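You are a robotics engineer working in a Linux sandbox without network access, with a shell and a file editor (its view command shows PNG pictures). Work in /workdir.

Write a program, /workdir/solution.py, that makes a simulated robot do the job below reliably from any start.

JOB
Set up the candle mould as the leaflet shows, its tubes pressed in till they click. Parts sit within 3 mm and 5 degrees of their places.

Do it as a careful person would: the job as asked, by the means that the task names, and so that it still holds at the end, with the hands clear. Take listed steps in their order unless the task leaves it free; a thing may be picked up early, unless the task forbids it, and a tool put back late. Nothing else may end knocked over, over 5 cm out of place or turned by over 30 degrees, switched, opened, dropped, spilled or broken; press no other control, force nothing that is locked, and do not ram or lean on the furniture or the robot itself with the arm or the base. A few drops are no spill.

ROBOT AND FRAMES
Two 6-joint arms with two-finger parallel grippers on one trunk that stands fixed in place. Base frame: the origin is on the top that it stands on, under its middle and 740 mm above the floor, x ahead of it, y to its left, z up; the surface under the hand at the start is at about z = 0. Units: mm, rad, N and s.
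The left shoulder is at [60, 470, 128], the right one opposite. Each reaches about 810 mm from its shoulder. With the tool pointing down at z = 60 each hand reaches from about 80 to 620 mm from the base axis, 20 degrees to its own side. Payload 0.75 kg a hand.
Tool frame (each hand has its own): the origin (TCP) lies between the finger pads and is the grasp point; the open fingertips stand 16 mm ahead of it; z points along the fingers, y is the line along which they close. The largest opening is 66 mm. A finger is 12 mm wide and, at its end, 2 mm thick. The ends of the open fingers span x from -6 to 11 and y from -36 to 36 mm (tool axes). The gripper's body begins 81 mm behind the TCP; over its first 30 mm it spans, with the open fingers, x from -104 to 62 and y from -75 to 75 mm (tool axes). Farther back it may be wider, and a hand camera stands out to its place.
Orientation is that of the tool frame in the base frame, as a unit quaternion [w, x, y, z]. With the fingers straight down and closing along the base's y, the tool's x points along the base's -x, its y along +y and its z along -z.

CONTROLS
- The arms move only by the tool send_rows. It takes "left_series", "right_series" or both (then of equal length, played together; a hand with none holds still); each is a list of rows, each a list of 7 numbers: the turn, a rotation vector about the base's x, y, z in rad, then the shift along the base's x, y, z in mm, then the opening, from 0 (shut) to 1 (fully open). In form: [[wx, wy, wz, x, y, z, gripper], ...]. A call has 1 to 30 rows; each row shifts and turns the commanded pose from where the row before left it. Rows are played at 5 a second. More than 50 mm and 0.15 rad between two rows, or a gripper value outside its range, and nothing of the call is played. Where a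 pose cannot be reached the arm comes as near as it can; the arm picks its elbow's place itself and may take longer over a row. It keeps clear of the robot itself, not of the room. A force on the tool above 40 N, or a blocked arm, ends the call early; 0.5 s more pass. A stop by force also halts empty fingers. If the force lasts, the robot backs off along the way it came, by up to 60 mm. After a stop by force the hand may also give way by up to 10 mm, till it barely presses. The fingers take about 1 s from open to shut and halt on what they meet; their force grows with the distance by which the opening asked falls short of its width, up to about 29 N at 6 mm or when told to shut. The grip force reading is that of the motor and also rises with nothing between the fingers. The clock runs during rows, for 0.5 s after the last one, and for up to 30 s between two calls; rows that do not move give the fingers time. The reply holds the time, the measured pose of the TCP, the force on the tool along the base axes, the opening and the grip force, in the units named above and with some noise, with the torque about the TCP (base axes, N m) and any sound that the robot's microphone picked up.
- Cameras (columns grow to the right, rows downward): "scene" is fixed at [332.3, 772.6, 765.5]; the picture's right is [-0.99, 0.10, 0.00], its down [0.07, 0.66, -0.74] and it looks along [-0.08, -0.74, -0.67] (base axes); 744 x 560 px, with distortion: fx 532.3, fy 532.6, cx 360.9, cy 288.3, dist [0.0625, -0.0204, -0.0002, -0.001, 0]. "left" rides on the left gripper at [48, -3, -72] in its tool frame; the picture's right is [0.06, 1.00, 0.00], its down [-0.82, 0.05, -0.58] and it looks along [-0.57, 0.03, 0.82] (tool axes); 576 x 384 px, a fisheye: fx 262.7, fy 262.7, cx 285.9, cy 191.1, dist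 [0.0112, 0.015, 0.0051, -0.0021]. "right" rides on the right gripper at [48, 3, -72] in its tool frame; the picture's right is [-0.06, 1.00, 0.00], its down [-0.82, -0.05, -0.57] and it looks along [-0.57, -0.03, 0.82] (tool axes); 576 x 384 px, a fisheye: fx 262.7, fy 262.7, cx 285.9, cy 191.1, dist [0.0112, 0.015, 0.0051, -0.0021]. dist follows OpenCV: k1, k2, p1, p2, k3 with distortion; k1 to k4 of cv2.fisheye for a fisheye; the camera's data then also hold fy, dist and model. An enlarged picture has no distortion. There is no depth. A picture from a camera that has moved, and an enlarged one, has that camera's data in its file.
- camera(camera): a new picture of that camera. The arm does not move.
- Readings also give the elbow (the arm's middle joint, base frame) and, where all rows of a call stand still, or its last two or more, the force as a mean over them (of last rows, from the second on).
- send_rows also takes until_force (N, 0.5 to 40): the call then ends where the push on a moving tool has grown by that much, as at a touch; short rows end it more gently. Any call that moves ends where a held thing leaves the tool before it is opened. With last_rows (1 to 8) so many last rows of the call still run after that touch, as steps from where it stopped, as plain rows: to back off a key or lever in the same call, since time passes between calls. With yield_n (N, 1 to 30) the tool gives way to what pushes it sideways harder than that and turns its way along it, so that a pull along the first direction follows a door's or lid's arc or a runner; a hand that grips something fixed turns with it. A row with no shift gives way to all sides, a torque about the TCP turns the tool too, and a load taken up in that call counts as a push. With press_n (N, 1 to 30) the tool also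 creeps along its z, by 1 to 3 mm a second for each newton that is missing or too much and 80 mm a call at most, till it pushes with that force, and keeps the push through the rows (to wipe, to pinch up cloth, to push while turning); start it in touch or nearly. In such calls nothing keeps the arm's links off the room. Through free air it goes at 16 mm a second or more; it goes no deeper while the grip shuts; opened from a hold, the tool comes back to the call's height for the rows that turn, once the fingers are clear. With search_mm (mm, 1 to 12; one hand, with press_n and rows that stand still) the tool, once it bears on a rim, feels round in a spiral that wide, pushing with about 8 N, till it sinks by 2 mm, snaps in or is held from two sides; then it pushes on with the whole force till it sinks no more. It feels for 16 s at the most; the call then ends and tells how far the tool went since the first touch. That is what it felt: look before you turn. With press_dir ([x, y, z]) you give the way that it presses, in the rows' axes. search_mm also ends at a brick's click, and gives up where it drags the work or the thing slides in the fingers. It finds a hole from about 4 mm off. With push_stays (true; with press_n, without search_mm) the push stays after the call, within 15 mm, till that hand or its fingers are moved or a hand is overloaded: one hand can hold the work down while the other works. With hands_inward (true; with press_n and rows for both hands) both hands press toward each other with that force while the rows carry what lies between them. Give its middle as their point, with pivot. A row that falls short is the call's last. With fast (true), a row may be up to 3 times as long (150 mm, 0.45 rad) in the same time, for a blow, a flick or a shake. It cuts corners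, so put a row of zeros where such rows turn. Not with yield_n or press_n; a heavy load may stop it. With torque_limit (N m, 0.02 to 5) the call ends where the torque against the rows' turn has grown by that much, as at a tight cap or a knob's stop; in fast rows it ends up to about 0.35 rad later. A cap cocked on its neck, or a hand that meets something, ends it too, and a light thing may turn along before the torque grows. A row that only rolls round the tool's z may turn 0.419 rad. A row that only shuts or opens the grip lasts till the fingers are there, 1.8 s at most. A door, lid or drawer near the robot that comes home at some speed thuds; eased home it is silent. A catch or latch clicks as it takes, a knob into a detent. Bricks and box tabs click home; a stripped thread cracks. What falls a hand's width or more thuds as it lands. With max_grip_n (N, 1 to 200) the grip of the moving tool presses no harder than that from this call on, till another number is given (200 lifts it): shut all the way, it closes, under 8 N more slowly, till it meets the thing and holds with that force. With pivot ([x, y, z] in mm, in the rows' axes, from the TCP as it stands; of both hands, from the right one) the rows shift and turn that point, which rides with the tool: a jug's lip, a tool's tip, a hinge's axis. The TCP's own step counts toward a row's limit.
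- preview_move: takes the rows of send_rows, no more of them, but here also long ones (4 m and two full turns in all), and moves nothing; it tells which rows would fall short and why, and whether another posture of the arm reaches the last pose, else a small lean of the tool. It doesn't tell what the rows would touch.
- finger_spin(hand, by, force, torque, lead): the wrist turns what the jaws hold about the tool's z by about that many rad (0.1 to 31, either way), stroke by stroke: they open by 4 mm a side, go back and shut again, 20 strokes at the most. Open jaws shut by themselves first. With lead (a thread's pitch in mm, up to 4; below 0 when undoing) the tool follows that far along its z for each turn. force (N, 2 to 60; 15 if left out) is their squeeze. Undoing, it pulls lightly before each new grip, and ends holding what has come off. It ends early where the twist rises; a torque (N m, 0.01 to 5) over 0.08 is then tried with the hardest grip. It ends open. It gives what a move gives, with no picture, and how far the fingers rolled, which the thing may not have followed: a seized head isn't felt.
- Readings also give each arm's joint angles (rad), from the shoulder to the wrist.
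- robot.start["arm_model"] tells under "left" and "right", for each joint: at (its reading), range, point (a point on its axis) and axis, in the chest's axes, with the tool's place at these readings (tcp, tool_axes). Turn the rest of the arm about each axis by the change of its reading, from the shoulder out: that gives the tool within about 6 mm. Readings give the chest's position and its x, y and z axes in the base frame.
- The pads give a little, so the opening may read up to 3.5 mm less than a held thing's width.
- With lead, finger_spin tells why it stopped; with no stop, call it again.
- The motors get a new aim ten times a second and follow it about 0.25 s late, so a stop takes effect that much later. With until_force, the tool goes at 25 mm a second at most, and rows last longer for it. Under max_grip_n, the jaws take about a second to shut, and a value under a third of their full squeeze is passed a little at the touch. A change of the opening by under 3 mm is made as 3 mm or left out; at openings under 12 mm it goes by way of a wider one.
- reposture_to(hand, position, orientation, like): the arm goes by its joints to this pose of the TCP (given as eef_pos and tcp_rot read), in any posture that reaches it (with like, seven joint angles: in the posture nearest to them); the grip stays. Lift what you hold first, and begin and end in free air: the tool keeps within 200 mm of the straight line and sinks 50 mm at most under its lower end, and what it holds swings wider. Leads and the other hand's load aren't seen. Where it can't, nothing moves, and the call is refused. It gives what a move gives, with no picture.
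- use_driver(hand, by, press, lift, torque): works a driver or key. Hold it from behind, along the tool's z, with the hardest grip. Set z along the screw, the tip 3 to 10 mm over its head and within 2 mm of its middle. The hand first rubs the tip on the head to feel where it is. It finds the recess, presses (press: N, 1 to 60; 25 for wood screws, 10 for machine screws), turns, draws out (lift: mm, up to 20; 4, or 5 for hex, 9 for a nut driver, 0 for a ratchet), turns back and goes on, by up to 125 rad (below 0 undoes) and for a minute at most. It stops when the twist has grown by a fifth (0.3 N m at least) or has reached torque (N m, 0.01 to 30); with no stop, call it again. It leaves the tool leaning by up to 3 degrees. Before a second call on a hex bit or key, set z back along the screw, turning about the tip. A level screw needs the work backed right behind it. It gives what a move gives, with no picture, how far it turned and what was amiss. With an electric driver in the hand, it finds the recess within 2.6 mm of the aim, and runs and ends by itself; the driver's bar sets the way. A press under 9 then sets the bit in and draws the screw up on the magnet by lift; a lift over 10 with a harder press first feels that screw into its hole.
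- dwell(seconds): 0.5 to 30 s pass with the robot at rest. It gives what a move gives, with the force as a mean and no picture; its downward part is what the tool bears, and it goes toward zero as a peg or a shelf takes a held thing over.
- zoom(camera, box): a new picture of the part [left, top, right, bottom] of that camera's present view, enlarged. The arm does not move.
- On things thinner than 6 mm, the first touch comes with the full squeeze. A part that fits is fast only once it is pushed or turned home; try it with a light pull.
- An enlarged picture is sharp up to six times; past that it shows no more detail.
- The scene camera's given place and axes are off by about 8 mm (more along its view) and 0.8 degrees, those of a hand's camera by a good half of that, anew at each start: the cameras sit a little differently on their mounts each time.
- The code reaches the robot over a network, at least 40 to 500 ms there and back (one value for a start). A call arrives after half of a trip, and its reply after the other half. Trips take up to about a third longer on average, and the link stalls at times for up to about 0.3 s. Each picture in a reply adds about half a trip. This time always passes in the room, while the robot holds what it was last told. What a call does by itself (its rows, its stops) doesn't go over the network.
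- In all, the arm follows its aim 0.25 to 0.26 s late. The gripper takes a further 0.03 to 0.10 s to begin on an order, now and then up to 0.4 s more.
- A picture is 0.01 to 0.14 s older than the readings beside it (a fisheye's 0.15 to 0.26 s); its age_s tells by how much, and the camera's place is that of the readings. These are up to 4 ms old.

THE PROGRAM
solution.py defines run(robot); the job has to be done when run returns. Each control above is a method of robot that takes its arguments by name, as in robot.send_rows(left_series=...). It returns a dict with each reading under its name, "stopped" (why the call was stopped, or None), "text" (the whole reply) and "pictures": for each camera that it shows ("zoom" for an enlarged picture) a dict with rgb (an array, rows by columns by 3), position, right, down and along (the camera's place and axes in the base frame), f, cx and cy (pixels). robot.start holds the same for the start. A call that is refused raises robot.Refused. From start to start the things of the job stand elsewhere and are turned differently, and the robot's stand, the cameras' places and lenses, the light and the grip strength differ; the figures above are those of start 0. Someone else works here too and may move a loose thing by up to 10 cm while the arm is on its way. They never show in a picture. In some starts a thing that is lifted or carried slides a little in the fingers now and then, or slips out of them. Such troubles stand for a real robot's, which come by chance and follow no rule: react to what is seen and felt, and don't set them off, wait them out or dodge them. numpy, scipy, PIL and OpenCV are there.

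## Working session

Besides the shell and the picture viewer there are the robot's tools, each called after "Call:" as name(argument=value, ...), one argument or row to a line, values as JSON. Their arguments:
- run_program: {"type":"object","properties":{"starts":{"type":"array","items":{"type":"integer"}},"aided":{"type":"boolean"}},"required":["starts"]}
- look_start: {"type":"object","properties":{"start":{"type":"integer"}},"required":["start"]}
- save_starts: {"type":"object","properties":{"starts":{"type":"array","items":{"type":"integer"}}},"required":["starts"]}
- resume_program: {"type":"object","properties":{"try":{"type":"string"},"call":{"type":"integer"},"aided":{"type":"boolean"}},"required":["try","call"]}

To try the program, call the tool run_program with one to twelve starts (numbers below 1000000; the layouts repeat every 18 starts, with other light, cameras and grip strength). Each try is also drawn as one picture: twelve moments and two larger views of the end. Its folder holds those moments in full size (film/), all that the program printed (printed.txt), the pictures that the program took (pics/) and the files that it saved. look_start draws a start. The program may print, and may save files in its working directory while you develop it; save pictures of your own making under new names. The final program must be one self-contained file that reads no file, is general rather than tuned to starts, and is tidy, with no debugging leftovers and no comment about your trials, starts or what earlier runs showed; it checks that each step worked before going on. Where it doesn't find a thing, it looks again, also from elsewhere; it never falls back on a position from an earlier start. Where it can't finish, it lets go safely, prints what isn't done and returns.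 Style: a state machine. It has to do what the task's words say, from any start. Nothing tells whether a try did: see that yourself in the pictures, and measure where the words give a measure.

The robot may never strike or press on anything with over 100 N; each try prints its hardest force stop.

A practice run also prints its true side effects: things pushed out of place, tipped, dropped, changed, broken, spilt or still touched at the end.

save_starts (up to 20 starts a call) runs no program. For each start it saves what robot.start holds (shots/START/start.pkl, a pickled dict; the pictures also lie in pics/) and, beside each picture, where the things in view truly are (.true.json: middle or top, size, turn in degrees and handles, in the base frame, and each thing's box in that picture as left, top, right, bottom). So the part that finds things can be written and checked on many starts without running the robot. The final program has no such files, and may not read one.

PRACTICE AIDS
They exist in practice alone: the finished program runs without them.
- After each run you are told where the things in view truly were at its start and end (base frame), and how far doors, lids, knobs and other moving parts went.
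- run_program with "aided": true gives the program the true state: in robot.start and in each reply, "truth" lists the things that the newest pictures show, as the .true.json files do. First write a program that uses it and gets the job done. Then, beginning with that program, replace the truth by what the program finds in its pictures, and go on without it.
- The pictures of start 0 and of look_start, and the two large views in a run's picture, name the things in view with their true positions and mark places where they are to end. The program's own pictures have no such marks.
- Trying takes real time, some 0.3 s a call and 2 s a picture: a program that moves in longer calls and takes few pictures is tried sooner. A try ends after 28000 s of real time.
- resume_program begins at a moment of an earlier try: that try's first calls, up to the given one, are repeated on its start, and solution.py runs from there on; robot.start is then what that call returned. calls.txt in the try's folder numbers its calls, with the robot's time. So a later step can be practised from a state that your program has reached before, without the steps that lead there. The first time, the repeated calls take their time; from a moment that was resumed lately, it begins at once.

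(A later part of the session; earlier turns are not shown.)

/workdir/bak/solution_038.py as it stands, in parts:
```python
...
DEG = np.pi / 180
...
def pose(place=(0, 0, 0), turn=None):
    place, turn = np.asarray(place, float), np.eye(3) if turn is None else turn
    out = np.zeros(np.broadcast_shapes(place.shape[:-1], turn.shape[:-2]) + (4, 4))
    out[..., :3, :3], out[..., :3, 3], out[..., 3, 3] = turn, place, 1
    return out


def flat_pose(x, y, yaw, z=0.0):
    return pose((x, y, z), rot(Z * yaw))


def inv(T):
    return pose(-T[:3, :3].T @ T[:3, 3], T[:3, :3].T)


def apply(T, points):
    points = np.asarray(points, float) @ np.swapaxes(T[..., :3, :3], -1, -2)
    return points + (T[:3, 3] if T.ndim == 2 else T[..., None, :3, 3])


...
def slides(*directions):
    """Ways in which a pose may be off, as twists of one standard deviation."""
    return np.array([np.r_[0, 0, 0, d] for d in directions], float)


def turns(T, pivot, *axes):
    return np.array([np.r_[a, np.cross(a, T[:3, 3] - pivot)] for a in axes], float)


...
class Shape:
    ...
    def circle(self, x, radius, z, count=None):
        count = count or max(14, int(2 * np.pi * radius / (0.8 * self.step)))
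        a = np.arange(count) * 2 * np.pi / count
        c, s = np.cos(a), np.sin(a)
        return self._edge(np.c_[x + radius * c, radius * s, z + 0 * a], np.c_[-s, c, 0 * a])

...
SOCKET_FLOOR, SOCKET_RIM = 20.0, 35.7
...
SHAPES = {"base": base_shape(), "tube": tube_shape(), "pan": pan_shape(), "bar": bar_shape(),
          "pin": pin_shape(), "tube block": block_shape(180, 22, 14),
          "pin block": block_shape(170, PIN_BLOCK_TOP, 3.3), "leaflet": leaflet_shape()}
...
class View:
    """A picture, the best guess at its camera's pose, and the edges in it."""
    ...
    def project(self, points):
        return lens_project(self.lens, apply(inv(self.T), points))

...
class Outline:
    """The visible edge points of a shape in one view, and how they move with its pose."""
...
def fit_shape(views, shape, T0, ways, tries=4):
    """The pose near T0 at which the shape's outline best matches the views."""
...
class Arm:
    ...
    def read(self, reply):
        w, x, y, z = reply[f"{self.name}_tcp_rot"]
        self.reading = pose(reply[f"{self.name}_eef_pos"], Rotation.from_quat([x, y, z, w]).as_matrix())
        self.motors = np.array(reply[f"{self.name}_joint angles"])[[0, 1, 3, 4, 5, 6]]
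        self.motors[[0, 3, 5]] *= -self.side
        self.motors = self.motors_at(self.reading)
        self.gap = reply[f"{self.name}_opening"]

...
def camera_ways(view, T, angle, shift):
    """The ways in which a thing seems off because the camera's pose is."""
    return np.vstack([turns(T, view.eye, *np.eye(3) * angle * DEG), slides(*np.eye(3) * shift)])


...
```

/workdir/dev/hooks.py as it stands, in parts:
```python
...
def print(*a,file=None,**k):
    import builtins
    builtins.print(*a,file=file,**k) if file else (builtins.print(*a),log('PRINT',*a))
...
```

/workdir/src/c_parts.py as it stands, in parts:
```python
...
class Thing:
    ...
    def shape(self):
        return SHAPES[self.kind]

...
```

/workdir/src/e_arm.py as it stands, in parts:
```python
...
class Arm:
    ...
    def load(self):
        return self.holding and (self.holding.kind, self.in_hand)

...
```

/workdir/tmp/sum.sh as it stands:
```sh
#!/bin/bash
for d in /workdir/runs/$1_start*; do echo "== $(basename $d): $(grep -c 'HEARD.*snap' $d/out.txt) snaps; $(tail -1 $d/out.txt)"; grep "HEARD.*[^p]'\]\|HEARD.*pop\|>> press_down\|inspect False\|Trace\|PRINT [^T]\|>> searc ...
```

```bash
cd /workdir && python3 - <<'E'
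import json,glob,numpy as np
for f in sorted(glob.glob('runs/038_start156/pics/*.json')):
    j=json.load(open(f)); n=f.split('/')[-1][:-5]
    if 60<int(n[:3])<320: print(n,np.round(j['position']).astype(int),np.round(j['along'],2), end=' | ')
E
```

```text
061_zoom [ 404 -167  402] [-0.22  0.31 -0.93] | 064_zoom [115  42 267] [-0.03  0.03 -1.  ] | 070_zoom [479 256 258] [ 0.07  0.04 -1.  ] | 072_zoom [318 265 259] [ 0.06  0.03 -1.  ] | 076_right [114 -79 241] [-0.01  0.89 -0.46] | 080_zoom [120 -81 111] [ 0.02  0.89 -0.46] | 082_zoom [114 -69  89] [ 0.01  0.89 -0.45] | 091_zoom [114 -63 110] [-0.    0.89 -0.46] | 095_zoom [ 315 -163  241] [-0.    0.48 -0.88] | 098_zoom [ 314 -162  221] [-0.    0.48 -0.88] | 104_zoom [ 314 -162  213] [ 0.    0.48 -0.88] | 110_zoom [ 313 -162  211] [-0.    0.48 -0.88] | 114_zoom [ 313 -162  212] [-0.    0.48 -0.88] | 125_zoom [ 313 -203  208] [ 0.01  0.48 -0.88] | 130_zoom [ 262 -105  295] [ 0.57 -0.   -0.82] | 132_zoom [ 262 -104  254] [ 0.57 -0.   -0.82] | 146_left [544 348 238] [-0.5  -0.67 -0.54] | 149_zoom [546 349 109] [-0.51 -0.67 -0.54] | 151_zoom [540 341  85] [-0.52 -0.67 -0.54] | 160_zoom [532 336 105] [-0.51 -0.66 -0.54] | 164_zoom [298  -8 221] [ 0.04 -0.43 -0.9 ] | 169_zoom [299  -8 205] [ 0.03 -0.42 -0.91] | 174_zoom [298  -8 197] [ 0.03 -0.42 -0.91] | 183_zoom [300  29 197] [ 0.01 -0.42 -0.91] | 188_left [352 408 198] [-0.08 -0.96 -0.26] | 191_zoom [349 409  70] [-0.1  -0.96 -0.25] | 193_zoom [342 394  52] [-0.1  -0.96 -0.25] | 204_zoom [334 379  78] [-0.09 -0.96 -0.26] | 208_zoom [300  33 230] [ 0.03 -0.17 -0.99] | 213_zoom [302  35 214] [ 0.03 -0.16 -0.99] | 218_zoom [301  34 205] [ 0.04 -0.17 -0.98] | 224_zoom [301  35 205] [ 0.04 -0.16 -0.99] | 227_zoom [302  34 208] [ 0.04 -0.17 -0.98] | 230_zoom [302  32 222] [ 0.06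 -0.2  -0.98] | 232_zoom [300  39 236] [ 0.05 -0.23 -0.97] | 237_zoom [301  38 213] [ 0.04 -0.23 -0.97] | 243_zoom [301  38 204] [ 0.04 -0.22 -0.97] | 246_zoom [303  37 218] [ 0.06 -0.26 -0.97] | 251_zoom [263  20 238] [ 0.32 -0.17 -0.93] | 256_zoom [266  16 220] [ 0.28 -0.14 -0.95] | 260_zoom [266  17 210] [ 0.28 -0.14 -0.95] | 269_zoom [234  37 218] [ 0.29 -0.15 -0.95] | 272_zoom [258  32 326] [ 0.27 -0.44 -0.86] | 273_zoom [258  32 326] [ 0.27 -0.44 -0.86] | 274_zoom [258  32 326] [ 0.27 -0.44 -0.86] | 280_zoom [ 154 -262  336] [ 0.01  0.04 -1.  ] | 282_right [ 143 -283  273] [ 0.17  0.42 -0.89] | 284_zoom [ 144 -284  142] [ 0.18  0.42 -0.89] | 286_zoom [ 144 -286  120] [ 0.19  0.42 -0.89] | 294_zoom [ 141 -291  138] [ 0.18  0.42 -0.89] | 297_zoom [310 -22 277] [-0.05 -0.38 -0.92] | 299_zoom [311 -20 255] [-0.06 -0.39 -0.92] | 304_zoom [310 -21 245] [-0.06 -0.39 -0.92] | 309_zoom [311 -20 248] [-0.06 -0.38 -0.92] | 313_zoom [309 -28 284] [-0.05 -0.38 -0.93] | 315_zoom [ 366 -290  342] [ 0.02  0.04 -1.  ] | 317_right [ 347 -276  274] [ 0.35 -0.23 -0.91] | 
```

```bash
cd /workdir && python3 - <<'E'
import cv2,numpy as np
ims=[]
for n in ['193_zoom','204_zoom','208_zoom','218_zoom','224_zoom','227_zoom','230_zoom','232_zoom','243_zoom','246_zoom','260_zoom','269_zoom']:
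    im=cv2.imread(f'runs/038_start156/pics/{n}.png'); s=min(400/im.shape[1],330/im.shape[0]); im=cv2.resize(im,None,fx=s,fy=s,interpolation=cv2.INTER_AREA)
    c=np.zeros((330,400,3),np.uint8); c[:im.shape[0],:im.shape[1]]=im[:330,:400]; cv2.putText(c,n,(4,16),0,.55,(0,255,255),2); ims.append(c)
cv2.imwrite('tmp/m156.png',np.vstack([np.hstack(ims[i:i+4]) for i in (0,4,8)]))
E
```

```text
(no output)
```

View /workdir/tmp/m156.png

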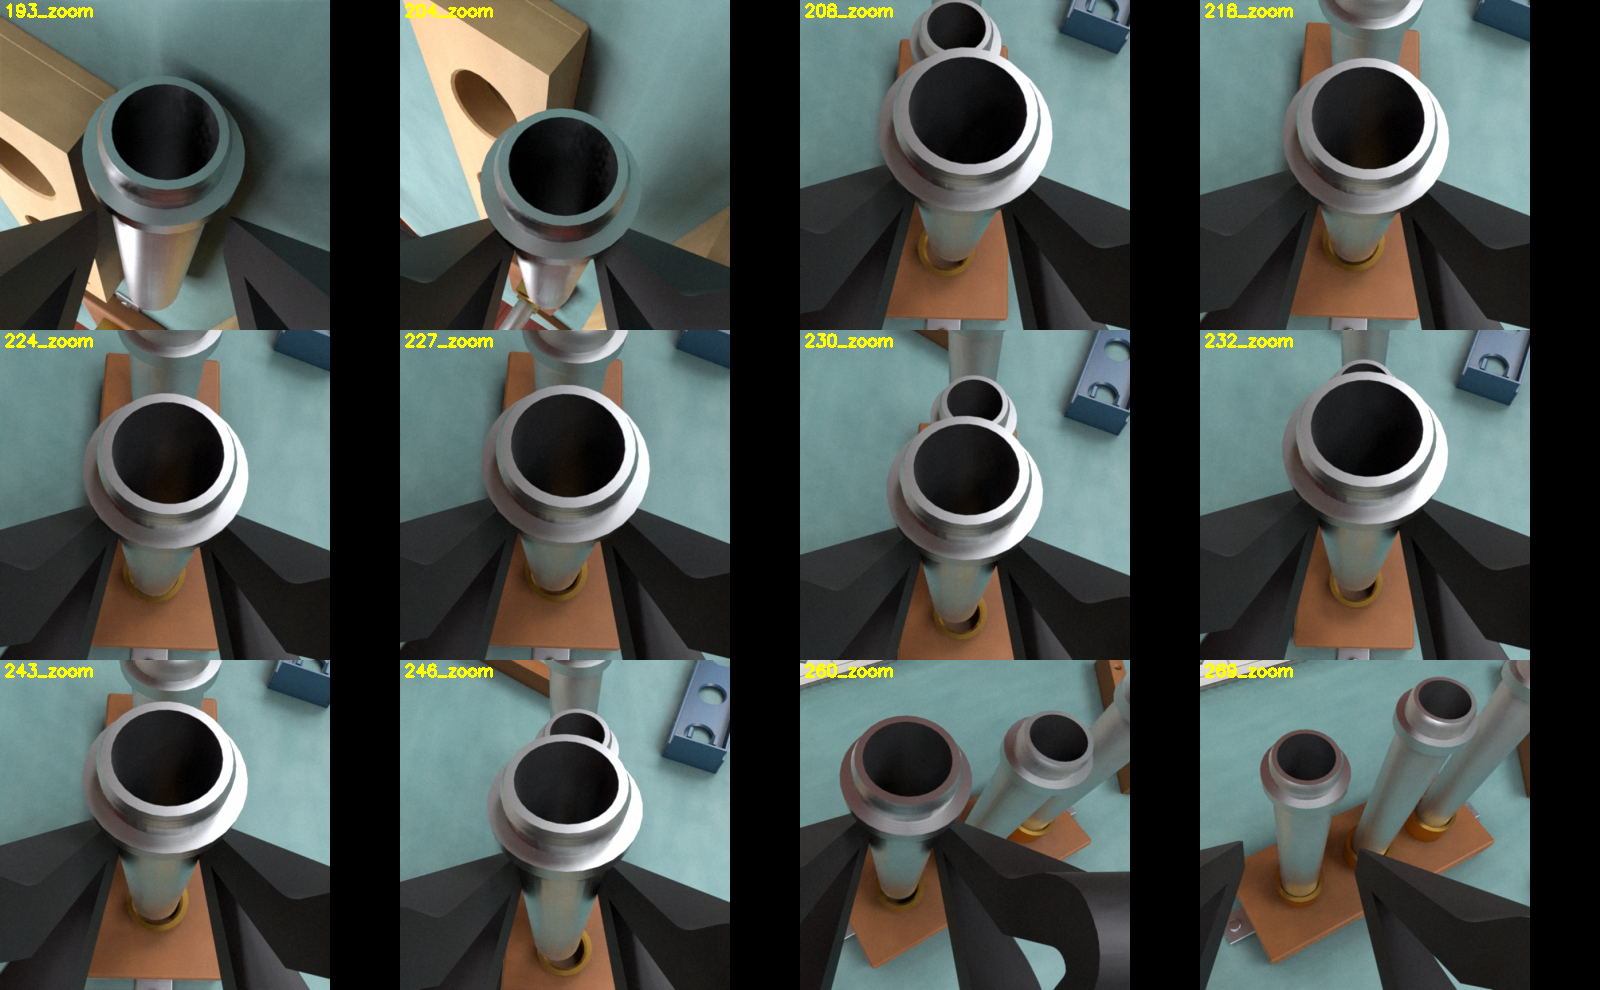

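```bash
cd /workdir && cat > tmp/d1.py <<'E'
import json,cv2,numpy as np,sys
exec(open('bak/solution_038.py').read())
np.set_printoptions(precision=1,suppress=True,linewidth=170)
def load(n):
    j=json.load(open(f'runs/038_start156/pics/{n}.json')); j['rgb']=cv2.imread(f'runs/038_start156/pics/{n}.png')[:,:,::-1]
    return View(j)
B0=flat_pose(310,-50,np.pi/2); ims=[]
for n,h in [('208_zoom',35),('213_zoom',13),('218_zoom',5),('224_zoom',5),('227_zoom',5),('237_zoom',13),('243_zoom',5),('256_zoom',13),('260_zoom',5)]:
    v=load(n); B=B0
    for k in range(3):
        T=B@pose((60,0,SOCKET_RIM+h))
        fb=fit_shape([(v,[(SHAPES['tube'],T)])],SHAPES['base'],B,camera_ways(v,B,*((2.8,10),(1,4),(.5,2))[k]),8); B=fb.T
    T=B@pose((60,0,SOCKET_RIM+h))
    for k in range(2):
        ft=fit_shape([(v,[])],SHAPES['tube'],T,np.vstack([slides(*np.diag([3,3,4])),turns(T,apply(T,Z*90),X*2*DEG,Y*2*DEG)]),8); T=ft.T
    L=inv(B)@T
    print(n,f'base {fb.score:.2f} n{fb.count} tube {ft.score:.2f}','foot',L[:3,3]-(60,0,SOCKET_RIM),'lean',L[:2,2]/DEG)
    im=v.rgb[:,:,::-1].copy()
    for sh,P,o in((SHAPES['base'],B,[(SHAPES['tube'],T)]),(SHAPES['tube'],T,[])):
        for p in Outline(v,sh,P,o).pixels: cv2.circle(im,(int(p[0]*8),int(p[1]*8)),7,(0,255,0),-1,cv2.LINE_AA,3)
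    c=v.project(apply(B,[(60,0,SOCKET_RIM)]))[0].astype(int); r=70
    im=cv2.copyMakeBorder(im,r,r,r,r,0)[c[1]:c[1]+2*r,c[0]:c[0]+2*r]; im=cv2.resize(im,(400,400),interpolation=cv2.INTER_CUBIC); cv2.putText(im,n,(4,16),0,.55,(0,255,255),2); ims.append(im)
cv2.imwrite('tmp/m156b.png',np.vstack([np.hstack(ims[i:i+3]) for i in (0,3,6)]))
E
python3 tmp/d1.py
```

```text
208_zoom base 0.49 n270 tube 0.93 foot [ 1.   5.2 36.4] lean [2.5 3.2]
213_zoom base 0.61 n251 tube 0.94 foot [ 1.8 -0.3 12.6] lean [-0.3  0.2]
218_zoom base 0.57 n268 tube 0.94 foot [0.6 0.2 3.3] lean [ 0.3 -0.2]
224_zoom base 0.40 n294 tube 0.95 foot [2.4 0.3 2.2] lean [0.1 3.9]
227_zoom base 0.39 n328 tube 0.95 foot [ 0.5 -0.7  7.7] lean [0.8 5.7]
237_zoom base 0.66 n214 tube 0.97 foot [-0.2 -0.5 13.2] lean [0.2 0.2]
243_zoom base 0.45 n321 tube 0.96 foot [-0.4 -0.9  3.2] lean [-0.7  6.2]
256_zoom base 0.34 n527 tube 0.93 foot [-1.   0.1 13.9] lean [-0.2 -0.3]
260_zoom base 0.25 n538 tube 0.42 foot [-4.  -0.4  5.9] lean [-5.4  3.5]
```

View /workdir/tmp/m156b.png

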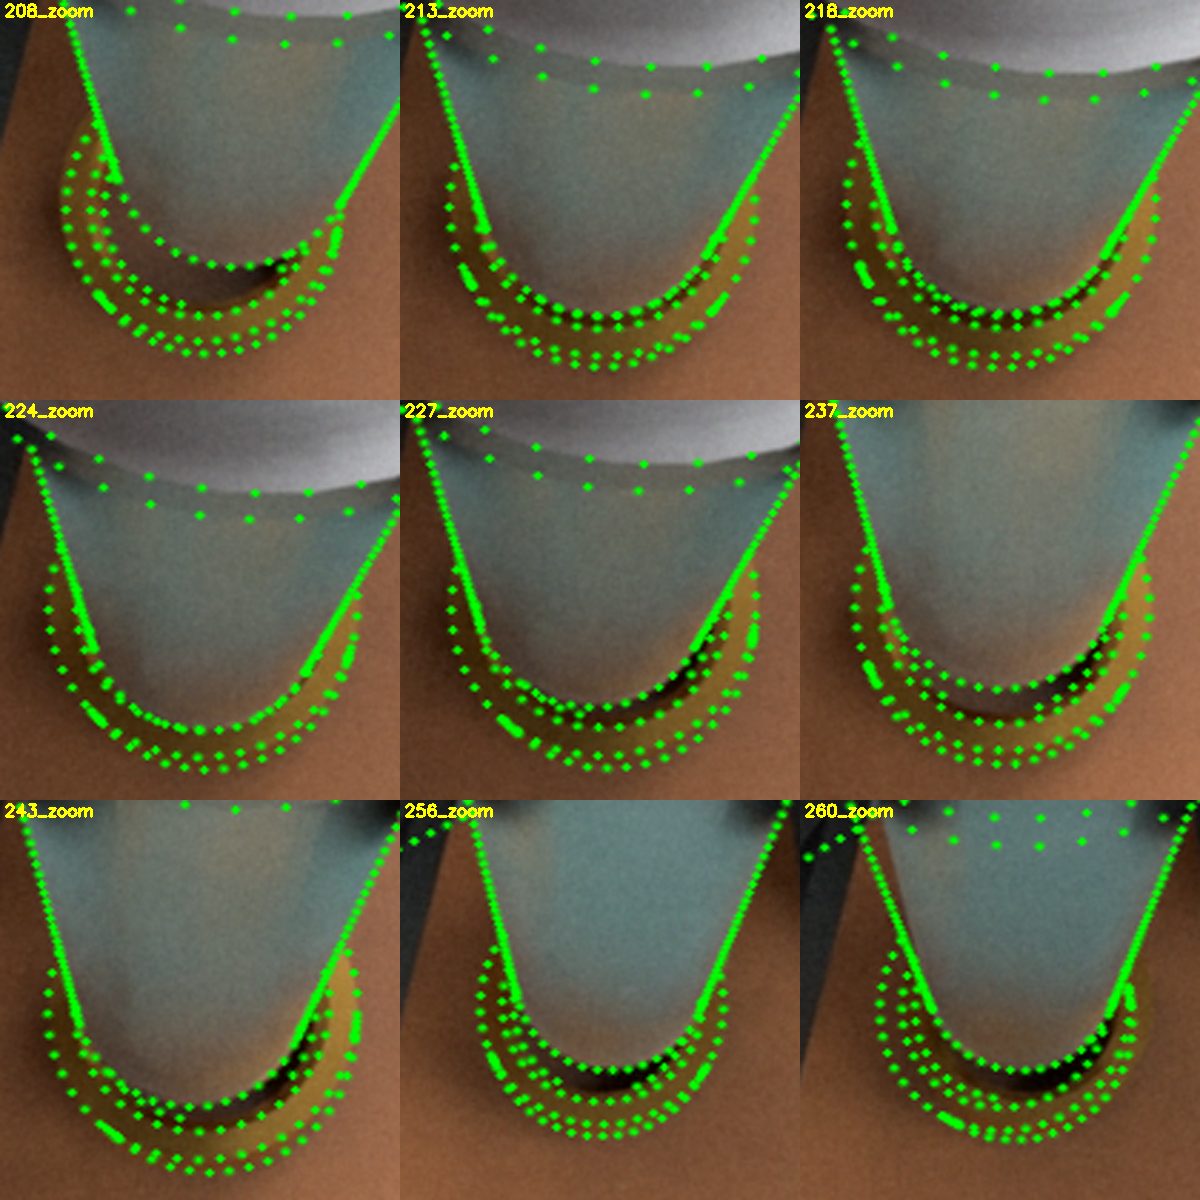

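Call:
run_program(
  starts=[171,172,173,174,175,176,177,178,179,180],
)

```text
start 171: the program ran to its end; ended at 672 s after 348 calls; force stops 0; side effects: none; picture: runs/040_start171/film.png
truly, at the start (base frame, mm): pouring pan middle [165.0, -116.0, 13.0], turned 78.0 degrees; wick bar middle [303.0, -361.0, 9.0], turned 17.0 degrees; wick pin middle [522.0, 175.0, 79.0], turned -118.0 degrees; wick pin middle [494.0, 122.0, 79.0], turned -118.0 degrees; wick pin middle [465.0, 69.0, 79.0], turned -118.0 degrees; mould tube middle [160.0, 140.0, 14.0], turned 169.0 degrees; mould tube middle [231.0, 47.0, 14.0], turned -50.0 degrees; mould tube middle [369.0, 174.0, 14.0], turned 163.0 degrees; tube block middle [280.0, 220.0, 11.0], turned -90.0 degrees; pin block middle [493.0, 123.0, 25.0], turned -118.0 degrees; leaflet middle [711.0, -124.0, 133.0], turned -91.0 degrees
truly, at the end (base frame, mm): pouring pan middle [311.0, -50.0, 147.0], turned -90.0 degrees; wick bar middle [311.0, -51.0, 158.0], turned -90.0 degrees; wick pin middle [310.0, 8.0, 111.0], turned -102.0 degrees; wick pin middle [311.0, -112.0, 111.0], turned -100.0 degrees; wick pin middle [311.0, -51.0, 111.0], turned -107.0 degrees; mould tube middle [310.0, -110.0, 80.0], turned 88.0 degrees; mould tube middle [310.0, 10.0, 80.0], turned -15.0 degrees; mould tube middle [310.0, -50.0, 80.0], turned -15.0 degrees; tube block middle [280.0, 220.0, 11.0], turned -90.0 degrees
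The candle mould is set up.

start 172: the program ran to its end; ended at 807 s after 436 calls; force stops 0; side effects: none; picture: runs/040_start172/film.png
truly, at the start (base frame, mm): pouring pan middle [47.0, -281.0, 13.0], turned -1.0 degrees; wick bar middle [343.0, -187.0, 9.0], turned 110.0 degrees; wick pin middle [296.0, 208.0, 79.0], turned -79.0 degrees; wick pin middle [308.0, 149.0, 79.0], turned -79.0 degrees; wick pin middle [320.0, 90.0, 79.0], turned -79.0 degrees; mould tube middle [66.0, 152.0, 14.0], turned 167.0 degrees; mould tube middle [179.0, 339.0, 14.0], turned -118.0 degrees; mould tube middle [311.0, -20.0, 14.0], turned -157.0 degrees; pin block middle [306.0, 149.0, 25.0], turned -79.0 degrees; leaflet middle [543.0, -115.0, 133.0], turned -91.0 degrees; tube block middle [180.0, 220.0, 11.0], turned -90.0 degrees
truly, at the end (base frame, mm): pouring pan middle [211.0, -49.0, 147.0], turned 90.0 degrees; wick bar middle [211.0, -50.0, 158.0], turned -90.0 degrees; wick pin middle [211.0, 10.0, 111.0], turned -160.0 degrees; wick pin middle [211.0, -49.0, 111.0], turned -99.0 degrees; wick pin middle [211.0, -109.0, 111.0], turned -98.0 degrees; mould tube middle [210.0, 10.0, 80.0], turned 49.0 degrees; mould tube middle [210.0, -110.0, 80.0], turned 92.0 degrees; mould tube middle [210.0, -50.0, 80.0], turned 45.0 degrees; tube block middle [180.0, 220.0, 11.0], turned -90.0 degrees; pin block middle [307.0, 149.0, 25.0], turned -78.0 degrees
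The candle mould is set up.

start 173: the program ran to its end; ended at 730 s after 370 calls; force stops 0; side effects: none; picture: runs/040_start173/film.png
truly, at the start (base frame, mm): pouring pan middle [272.0, -362.0, 13.0], turned 150.0 degrees; wick bar middle [409.0, -190.0, 9.0], turned 62.0 degrees; wick pin middle [316.0, 352.0, 79.0], turned -79.0 degrees; wick pin middle [328.0, 293.0, 79.0], turned -79.0 degrees; wick pin middle [339.0, 235.0, 79.0], turned -79.0 degrees; mould tube middle [401.0, 8.0, 14.0], turned -105.0 degrees; mould tube middle [223.0, 121.0, 60.0], turned 147.0 degrees; mould tube middle [448.0, 142.0, 14.0], turned 154.0 degrees; pin block middle [326.0, 294.0, 25.0], turned -79.0 degrees; tube block middle [230.0, 270.0, 11.0], turned -90.0 degrees; leaflet middle [662.0, -68.0, 133.0], turned -90.0 degrees
truly, at the end (base frame, mm): pouring pan middle [260.0, 0.0, 147.0], turned 90.0 degrees; wick bar middle [260.0, -1.0, 158.0], turned 90.0 degrees; wick pin middle [260.0, -1.0, 111.0], turned -75.0 degrees; wick pin middle [260.0, 59.0, 111.0], turned -32.0 degrees; wick pin middle [260.0, -61.0, 111.0], turned -100.0 degrees; mould tube middle [260.0, -60.0, 80.0], turned -176.0 degrees; mould tube middle [260.0, 0.0, 80.0], turned 57.0 degrees; mould tube middle [260.0, 60.0, 80.0], turned 45.0 degrees; pin block middle [326.0, 294.0, 25.0], turned -79.0 degrees; tube block middle [230.0, 270.0, 11.0], turned -90.0 degrees
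The candle mould is set up.

start 174: the program ran to its end; ended at 820 s after 390 calls; force stops 0; side effects: none; picture: runs/040_start174/film.png
truly, at the start (base frame, mm): pouring pan middle [161.0, -269.0, 13.0], turned -110.0 degrees; wick bar middle [365.0, -290.0, 9.0], turned 147.0 degrees; wick pin middle [401.0, 260.0, 79.0], turned -90.0 degrees; wick pin middle [401.0, 200.0, 79.0], turned -90.0 degrees; wick pin middle [401.0, 140.0, 79.0], turned -90.0 degrees; mould tube middle [329.0, 270.0, 14.0], turned -178.0 degrees; mould tube middle [478.0, 259.0, 14.0], turned 144.0 degrees; mould tube middle [118.0, 41.0, 14.0], turned 3.0 degrees; pin block middle [400.0, 200.0, 25.0], turned -90.0 degrees; tube block middle [280.0, 220.0, 11.0], turned -90.0 degrees; leaflet middle [658.0, 0.0, 133.0], turned -93.0 degrees
truly, at the end (base frame, mm): pouring pan middle [310.0, -50.0, 147.0], turned 91.0 degrees; wick bar middle [310.0, -51.0, 158.0], turned -89.0 degrees; wick pin middle [310.0, -51.0, 111.0], turned -57.0 degrees; wick pin middle [309.0, 9.0, 111.0], turned -61.0 degrees; wick pin middle [312.0, -111.0, 111.0], turned -106.0 degrees; mould tube middle [310.0, 10.0, 80.0], turned -20.0 degrees; mould tube middle [310.0, -50.0, 80.0], turned 5.0 degrees; mould tube middle [310.0, -110.0, 80.0], turned -177.0 degrees; tube block middle [280.0, 220.0, 11.0], turned -90.0 degrees; pin block middle [400.0, 200.0, 25.0], turned -90.0 degrees
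take: stopped in row 8 (right hand): the held thing left the tool; the commanded pose is now the measured one
The candle mould is set up.

start 175: the program ran to its end; ended at 868 s after 407 calls; force stops 0; side effects: none; picture: runs/040_start175/film.png
truly, at the start (base frame, mm): pouring pan middle [125.0, -220.0, 13.0], turned -66.0 degrees; wick bar middle [366.0, -288.0, 9.0], turned -148.0 degrees; wick pin middle [370.0, 214.0, 79.0], turned -79.0 degrees; wick pin middle [381.0, 155.0, 79.0], turned -79.0 degrees; wick pin middle [392.0, 97.0, 79.0], turned -79.0 degrees; mould tube middle [510.0, 137.0, 14.0], turned -176.0 degrees; mould tube middle [117.0, 122.0, 14.0], turned 163.0 degrees; mould tube middle [375.0, 377.0, 14.0], turned 35.0 degrees; pin block middle [380.0, 156.0, 25.0], turned -79.0 degrees; tube block middle [280.0, 220.0, 11.0], turned -90.0 degrees; leaflet middle [671.0, -56.0, 133.0], turned -85.0 degrees
truly, at the end (base frame, mm): pouring pan middle [310.0, -51.0, 147.0], turned 90.0 degrees; wick bar middle [310.0, -51.0, 158.0], turned 90.0 degrees; wick pin middle [311.0, 8.0, 111.0], turned -47.0 degrees; wick pin middle [311.0, -52.0, 111.0], turned -40.0 degrees; wick pin middle [311.0, -111.0, 111.0], turned -100.0 degrees; mould tube middle [310.0, -110.0, 80.0], turned 64.0 degrees; mould tube middle [310.0, -50.0, 80.0], turned 87.0 degrees; mould tube middle [310.0, 10.0, 80.0], turned 58.0 degrees; tube block middle [280.0, 220.0, 11.0], turned -90.0 degrees; pin block middle [380.0, 156.0, 25.0], turned -79.0 degrees
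The candle mould is set up.

start 176: the program ran to its end; ended at 791 s after 394 calls; force stops 0; side effects: none; picture: runs/040_start176/film.png
truly, at the start (base frame, mm): pouring pan middle [161.0, -279.0, 13.0], turned -80.0 degrees; wick bar middle [359.0, -273.0, 9.0], turned 130.0 degrees; wick pin middle [383.0, 311.0, 79.0], turned -54.0 degrees; wick pin middle [418.0, 262.0, 79.0], turned -54.0 degrees; wick pin middle [453.0, 213.0, 79.0], turned -54.0 degrees; mould tube middle [417.0, 133.0, 14.0], turned 81.0 degrees; mould tube middle [186.0, 29.0, 14.0], turned -12.0 degrees; mould tube middle [243.0, 161.0, 14.0], turned 90.0 degrees; tube block middle [230.0, 270.0, 11.0], turned -90.0 degrees; pin block middle [417.0, 262.0, 25.0], turned -54.0 degrees; leaflet middle [632.0, -113.0, 133.0], turned -81.0 degrees
truly, at the end (base frame, mm): pouring pan middle [261.0, 0.0, 147.0], turned 90.0 degrees; wick bar middle [261.0, 0.0, 158.0], turned 90.0 degrees; wick pin middle [261.0, 60.0, 111.0], turned -172.0 degrees; wick pin middle [261.0, 0.0, 111.0], turned -129.0 degrees; wick pin middle [261.0, -61.0, 111.0], turned -63.0 degrees; mould tube middle [260.0, 60.0, 80.0], turned 73.0 degrees; mould tube middle [260.0, -60.0, 80.0], turned -180.0 degrees; mould tube middle [260.0, 0.0, 80.0], turned -180.0 degrees; pin block middle [417.0, 261.0, 25.0], turned -55.0 degrees; tube block middle [230.0, 270.0, 11.0], turned -90.0 degrees
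The candle mould is set up.

start 177: the program ran to its end; ended at 831 s after 351 calls; force stops 0; side effects: none; picture: runs/040_start177/film.png
truly, at the start (base frame, mm): pouring pan middle [299.0, -337.0, 13.0], turned -135.0 degrees; wick bar middle [501.0, -132.0, 9.0], turned 170.0 degrees; wick pin middle [380.0, 145.0, 79.0], turned -71.0 degrees; wick pin middle [399.0, 88.0, 79.0], turned -71.0 degrees; wick pin middle [418.0, 31.0, 79.0], turned -71.0 degrees; mould tube middle [169.0, 277.0, 14.0], turned 18.0 degrees; mould tube middle [160.0, -3.0, 14.0], turned -58.0 degrees; mould tube middle [495.0, 344.0, 14.0], turned 124.0 degrees; pin block middle [397.0, 88.0, 25.0], turned -71.0 degrees; tube block middle [280.0, 220.0, 11.0], turned -90.0 degrees; leaflet middle [713.0, -126.0, 133.0], turned -89.0 degrees
truly, at the end (base frame, mm): pouring pan middle [310.0, -50.0, 147.0], turned 91.0 degrees; wick bar middle [309.0, -51.0, 158.0], turned -89.0 degrees; wick pin middle [309.0, -51.0, 111.0], turned -16.0 degrees; wick pin middle [308.0, 9.0, 111.0], turned -14.0 degrees; wick pin middle [310.0, -111.0, 111.0], turned -75.0 degrees; mould tube middle [310.0, -50.0, 80.0], turned 107.0 degrees; mould tube middle [310.0, -110.0, 80.0], turned 60.0 degrees; mould tube middle [310.0, 10.0, 80.0], turned 60.0 degrees; tube block middle [280.0, 220.0, 11.0], turned -90.0 degrees
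The candle mould is set up.

start 178: the program ran to its end; ended at 883 s after 370 calls; force stops 0; side effects: none; picture: runs/040_start178/film.png
truly, at the start (base frame, mm): pouring pan middle [331.0, 244.0, 13.0], turned 112.0 degrees; wick bar middle [-17.0, 169.0, 9.0], turned 10.0 degrees; wick pin middle [57.0, -302.0, 79.0], turned 106.0 degrees; wick pin middle [41.0, -245.0, 79.0], turned 106.0 degrees; wick pin middle [24.0, -187.0, 79.0], turned 106.0 degrees; mould tube middle [210.0, -83.0, 14.0], turned 156.0 degrees; mould tube middle [355.0, -257.0, 14.0], turned -87.0 degrees; mould tube middle [317.0, 32.0, 14.0], turned 105.0 degrees; tube block middle [170.0, -270.0, 11.0], turned 90.0 degrees
truly, at the end (base frame, mm): pouring pan middle [140.0, 1.0, 147.0], turned -90.0 degrees; wick bar middle [140.0, 2.0, 158.0], turned -90.0 degrees; wick pin middle [140.0, 1.0, 111.0], turned 51.0 degrees; wick pin middle [140.0, -58.0, 111.0], turned 37.0 degrees; wick pin middle [139.0, 62.0, 111.0], turned 4.0 degrees; mould tube middle [140.0, -60.0, 80.0], turned 23.0 degrees; mould tube middle [140.0, 60.0, 80.0], turned -104.0 degrees; mould tube middle [140.0, 0.0, 80.0], turned -13.0 degrees; tube block middle [170.0, -270.0, 11.0], turned 90.0 degrees
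take: the tube is not under the hand
The candle mould is set up.

start 179: the program ran to its end; ended at 721 s after 356 calls; force stops 0; side effects: none; picture: runs/040_start179/film.png
truly, at the start (base frame, mm): pouring pan middle [190.0, -224.0, 13.0], turned 104.0 degrees; wick bar middle [432.0, -234.0, 9.0], turned -131.0 degrees; wick pin middle [470.0, 160.0, 79.0], turned -91.0 degrees; wick pin middle [469.0, 100.0, 79.0], turned -91.0 degrees; wick pin middle [468.0, 40.0, 79.0], turned -91.0 degrees; mould tube middle [401.0, 281.0, 14.0], turned 9.0 degrees; mould tube middle [209.0, 385.0, 14.0], turned -167.0 degrees; mould tube middle [382.0, -179.0, 14.0], turned 81.0 degrees; tube block middle [280.0, 220.0, 11.0], turned -90.0 degrees; pin block middle [468.0, 101.0, 25.0], turned -91.0 degrees; leaflet middle [666.0, 9.0, 133.0], turned -79.0 degrees
truly, at the end (base frame, mm): pouring pan middle [310.0, -49.0, 147.0], turned -90.0 degrees; wick bar middle [311.0, -49.0, 158.0], turned 90.0 degrees; wick pin middle [311.0, 12.0, 111.0], turned -61.0 degrees; wick pin middle [311.0, -48.0, 111.0], turned -81.0 degrees; wick pin middle [312.0, -108.0, 111.0], turned -67.0 degrees; mould tube middle [310.0, -50.0, 80.0], turned -13.0 degrees; mould tube middle [310.0, 10.0, 80.0], turned -15.0 degrees; mould tube middle [310.0, -110.0, 80.0], turned -179.0 degrees; tube block middle [280.0, 220.0, 11.0], turned -90.0 degrees
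The candle mould is set up.

start 180: the program ran to its end; ended at 640 s after 332 calls; force stops 0; side effects: none; picture: runs/040_start180/film.png
truly, at the start (base frame, mm): pouring pan middle [304.0, 391.0, 13.0], turned 9.0 degrees; wick pin middle [11.0, -237.0, 79.0], turned 95.0 degrees; wick pin middle [6.0, -178.0, 79.0], turned 95.0 degrees; wick pin middle [2.0, -118.0, 79.0], turned 95.0 degrees; mould tube middle [311.0, -255.0, 14.0], turned -22.0 degrees; mould tube middle [211.0, -273.0, 14.0], turned -178.0 degrees; mould tube middle [255.0, 132.0, 14.0], turned -169.0 degrees; tube block middle [299.0, -165.0, 11.0], turned 71.0 degrees; pin block middle [7.0, -178.0, 25.0], turned 94.0 degrees
truly, at the end (base frame, mm): pouring pan middle [189.0, 49.0, 147.0], turned -90.0 degrees; wick bar middle [189.0, 49.0, 158.0], turned 90.0 degrees; wick pin middle [189.0, -11.0, 111.0], turned 33.0 degrees; wick pin middle [188.0, 49.0, 111.0], turned 32.0 degrees; wick pin middle [188.0, 108.0, 111.0], turned 123.0 degrees; mould tube middle [190.0, 110.0, 80.0], turned -134.0 degrees; mould tube middle [190.0, 50.0, 80.0], turned -180.0 degrees; mould tube middle [190.0, -10.0, 80.0], turned -92.0 degrees; tube block middle [299.0, -165.0, 11.0], turned 71.0 degrees
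The candle mould is set up.
```

```bash
cd /workdir && tmp/sum.sh 040 150 | grep -v "HEARD \['heard: snap'\]"
```

```text
== 040_start171: 3 snaps; [348] END real 593 cpu 100 MB 221
== 040_start172: 3 snaps; [436] END real 672 cpu 106 MB 251
[150] >> put_down 303s c2 
== 040_start173: 4 snaps; [370] END real 656 cpu 107 MB 242
[358]    HEARD ['heard: pop, pop, pop'] play ['follow', 'line', 'settle', 'settle', 'lower']
[359]    HEARD ['heard: snap, snap, snap'] play ['set_gap', 'let_go', 'release', 'g', 'run']
== 040_start174: 3 snaps; [390] END real 663 cpu 97 MB 256
[220] PRINT take: stopped in row 8 (right hand): the held thing left the tool; the commanded pose is now the measured one
[227] >> search 513s c3 
== 040_start175: 3 snaps; [407] END real 661 cpu 93 MB 252
[91] >> press_down 232s c0 
[144] >> press_down 353s c1 
[197] >> press_down 455s c2 
== 040_start176: 3 snaps; [394] END real 669 cpu 104 MB 226
[132] >> put_down 289s c2 
== 040_start177: 3 snaps; [351] END real 633 cpu 92 MB 237
== 040_start178: 3 snaps; [370] END real 686 cpu 110 MB 253
[55] PRINT take: the tube is not under the hand
[56] >> search 166s c0 
== 040_start179: 3 snaps; [356] END real 595 cpu 92 MB 223
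[137] >> put_down 312s c2 
== 040_start180: 3 snaps; [332] END real 573 cpu 89 MB 244
```

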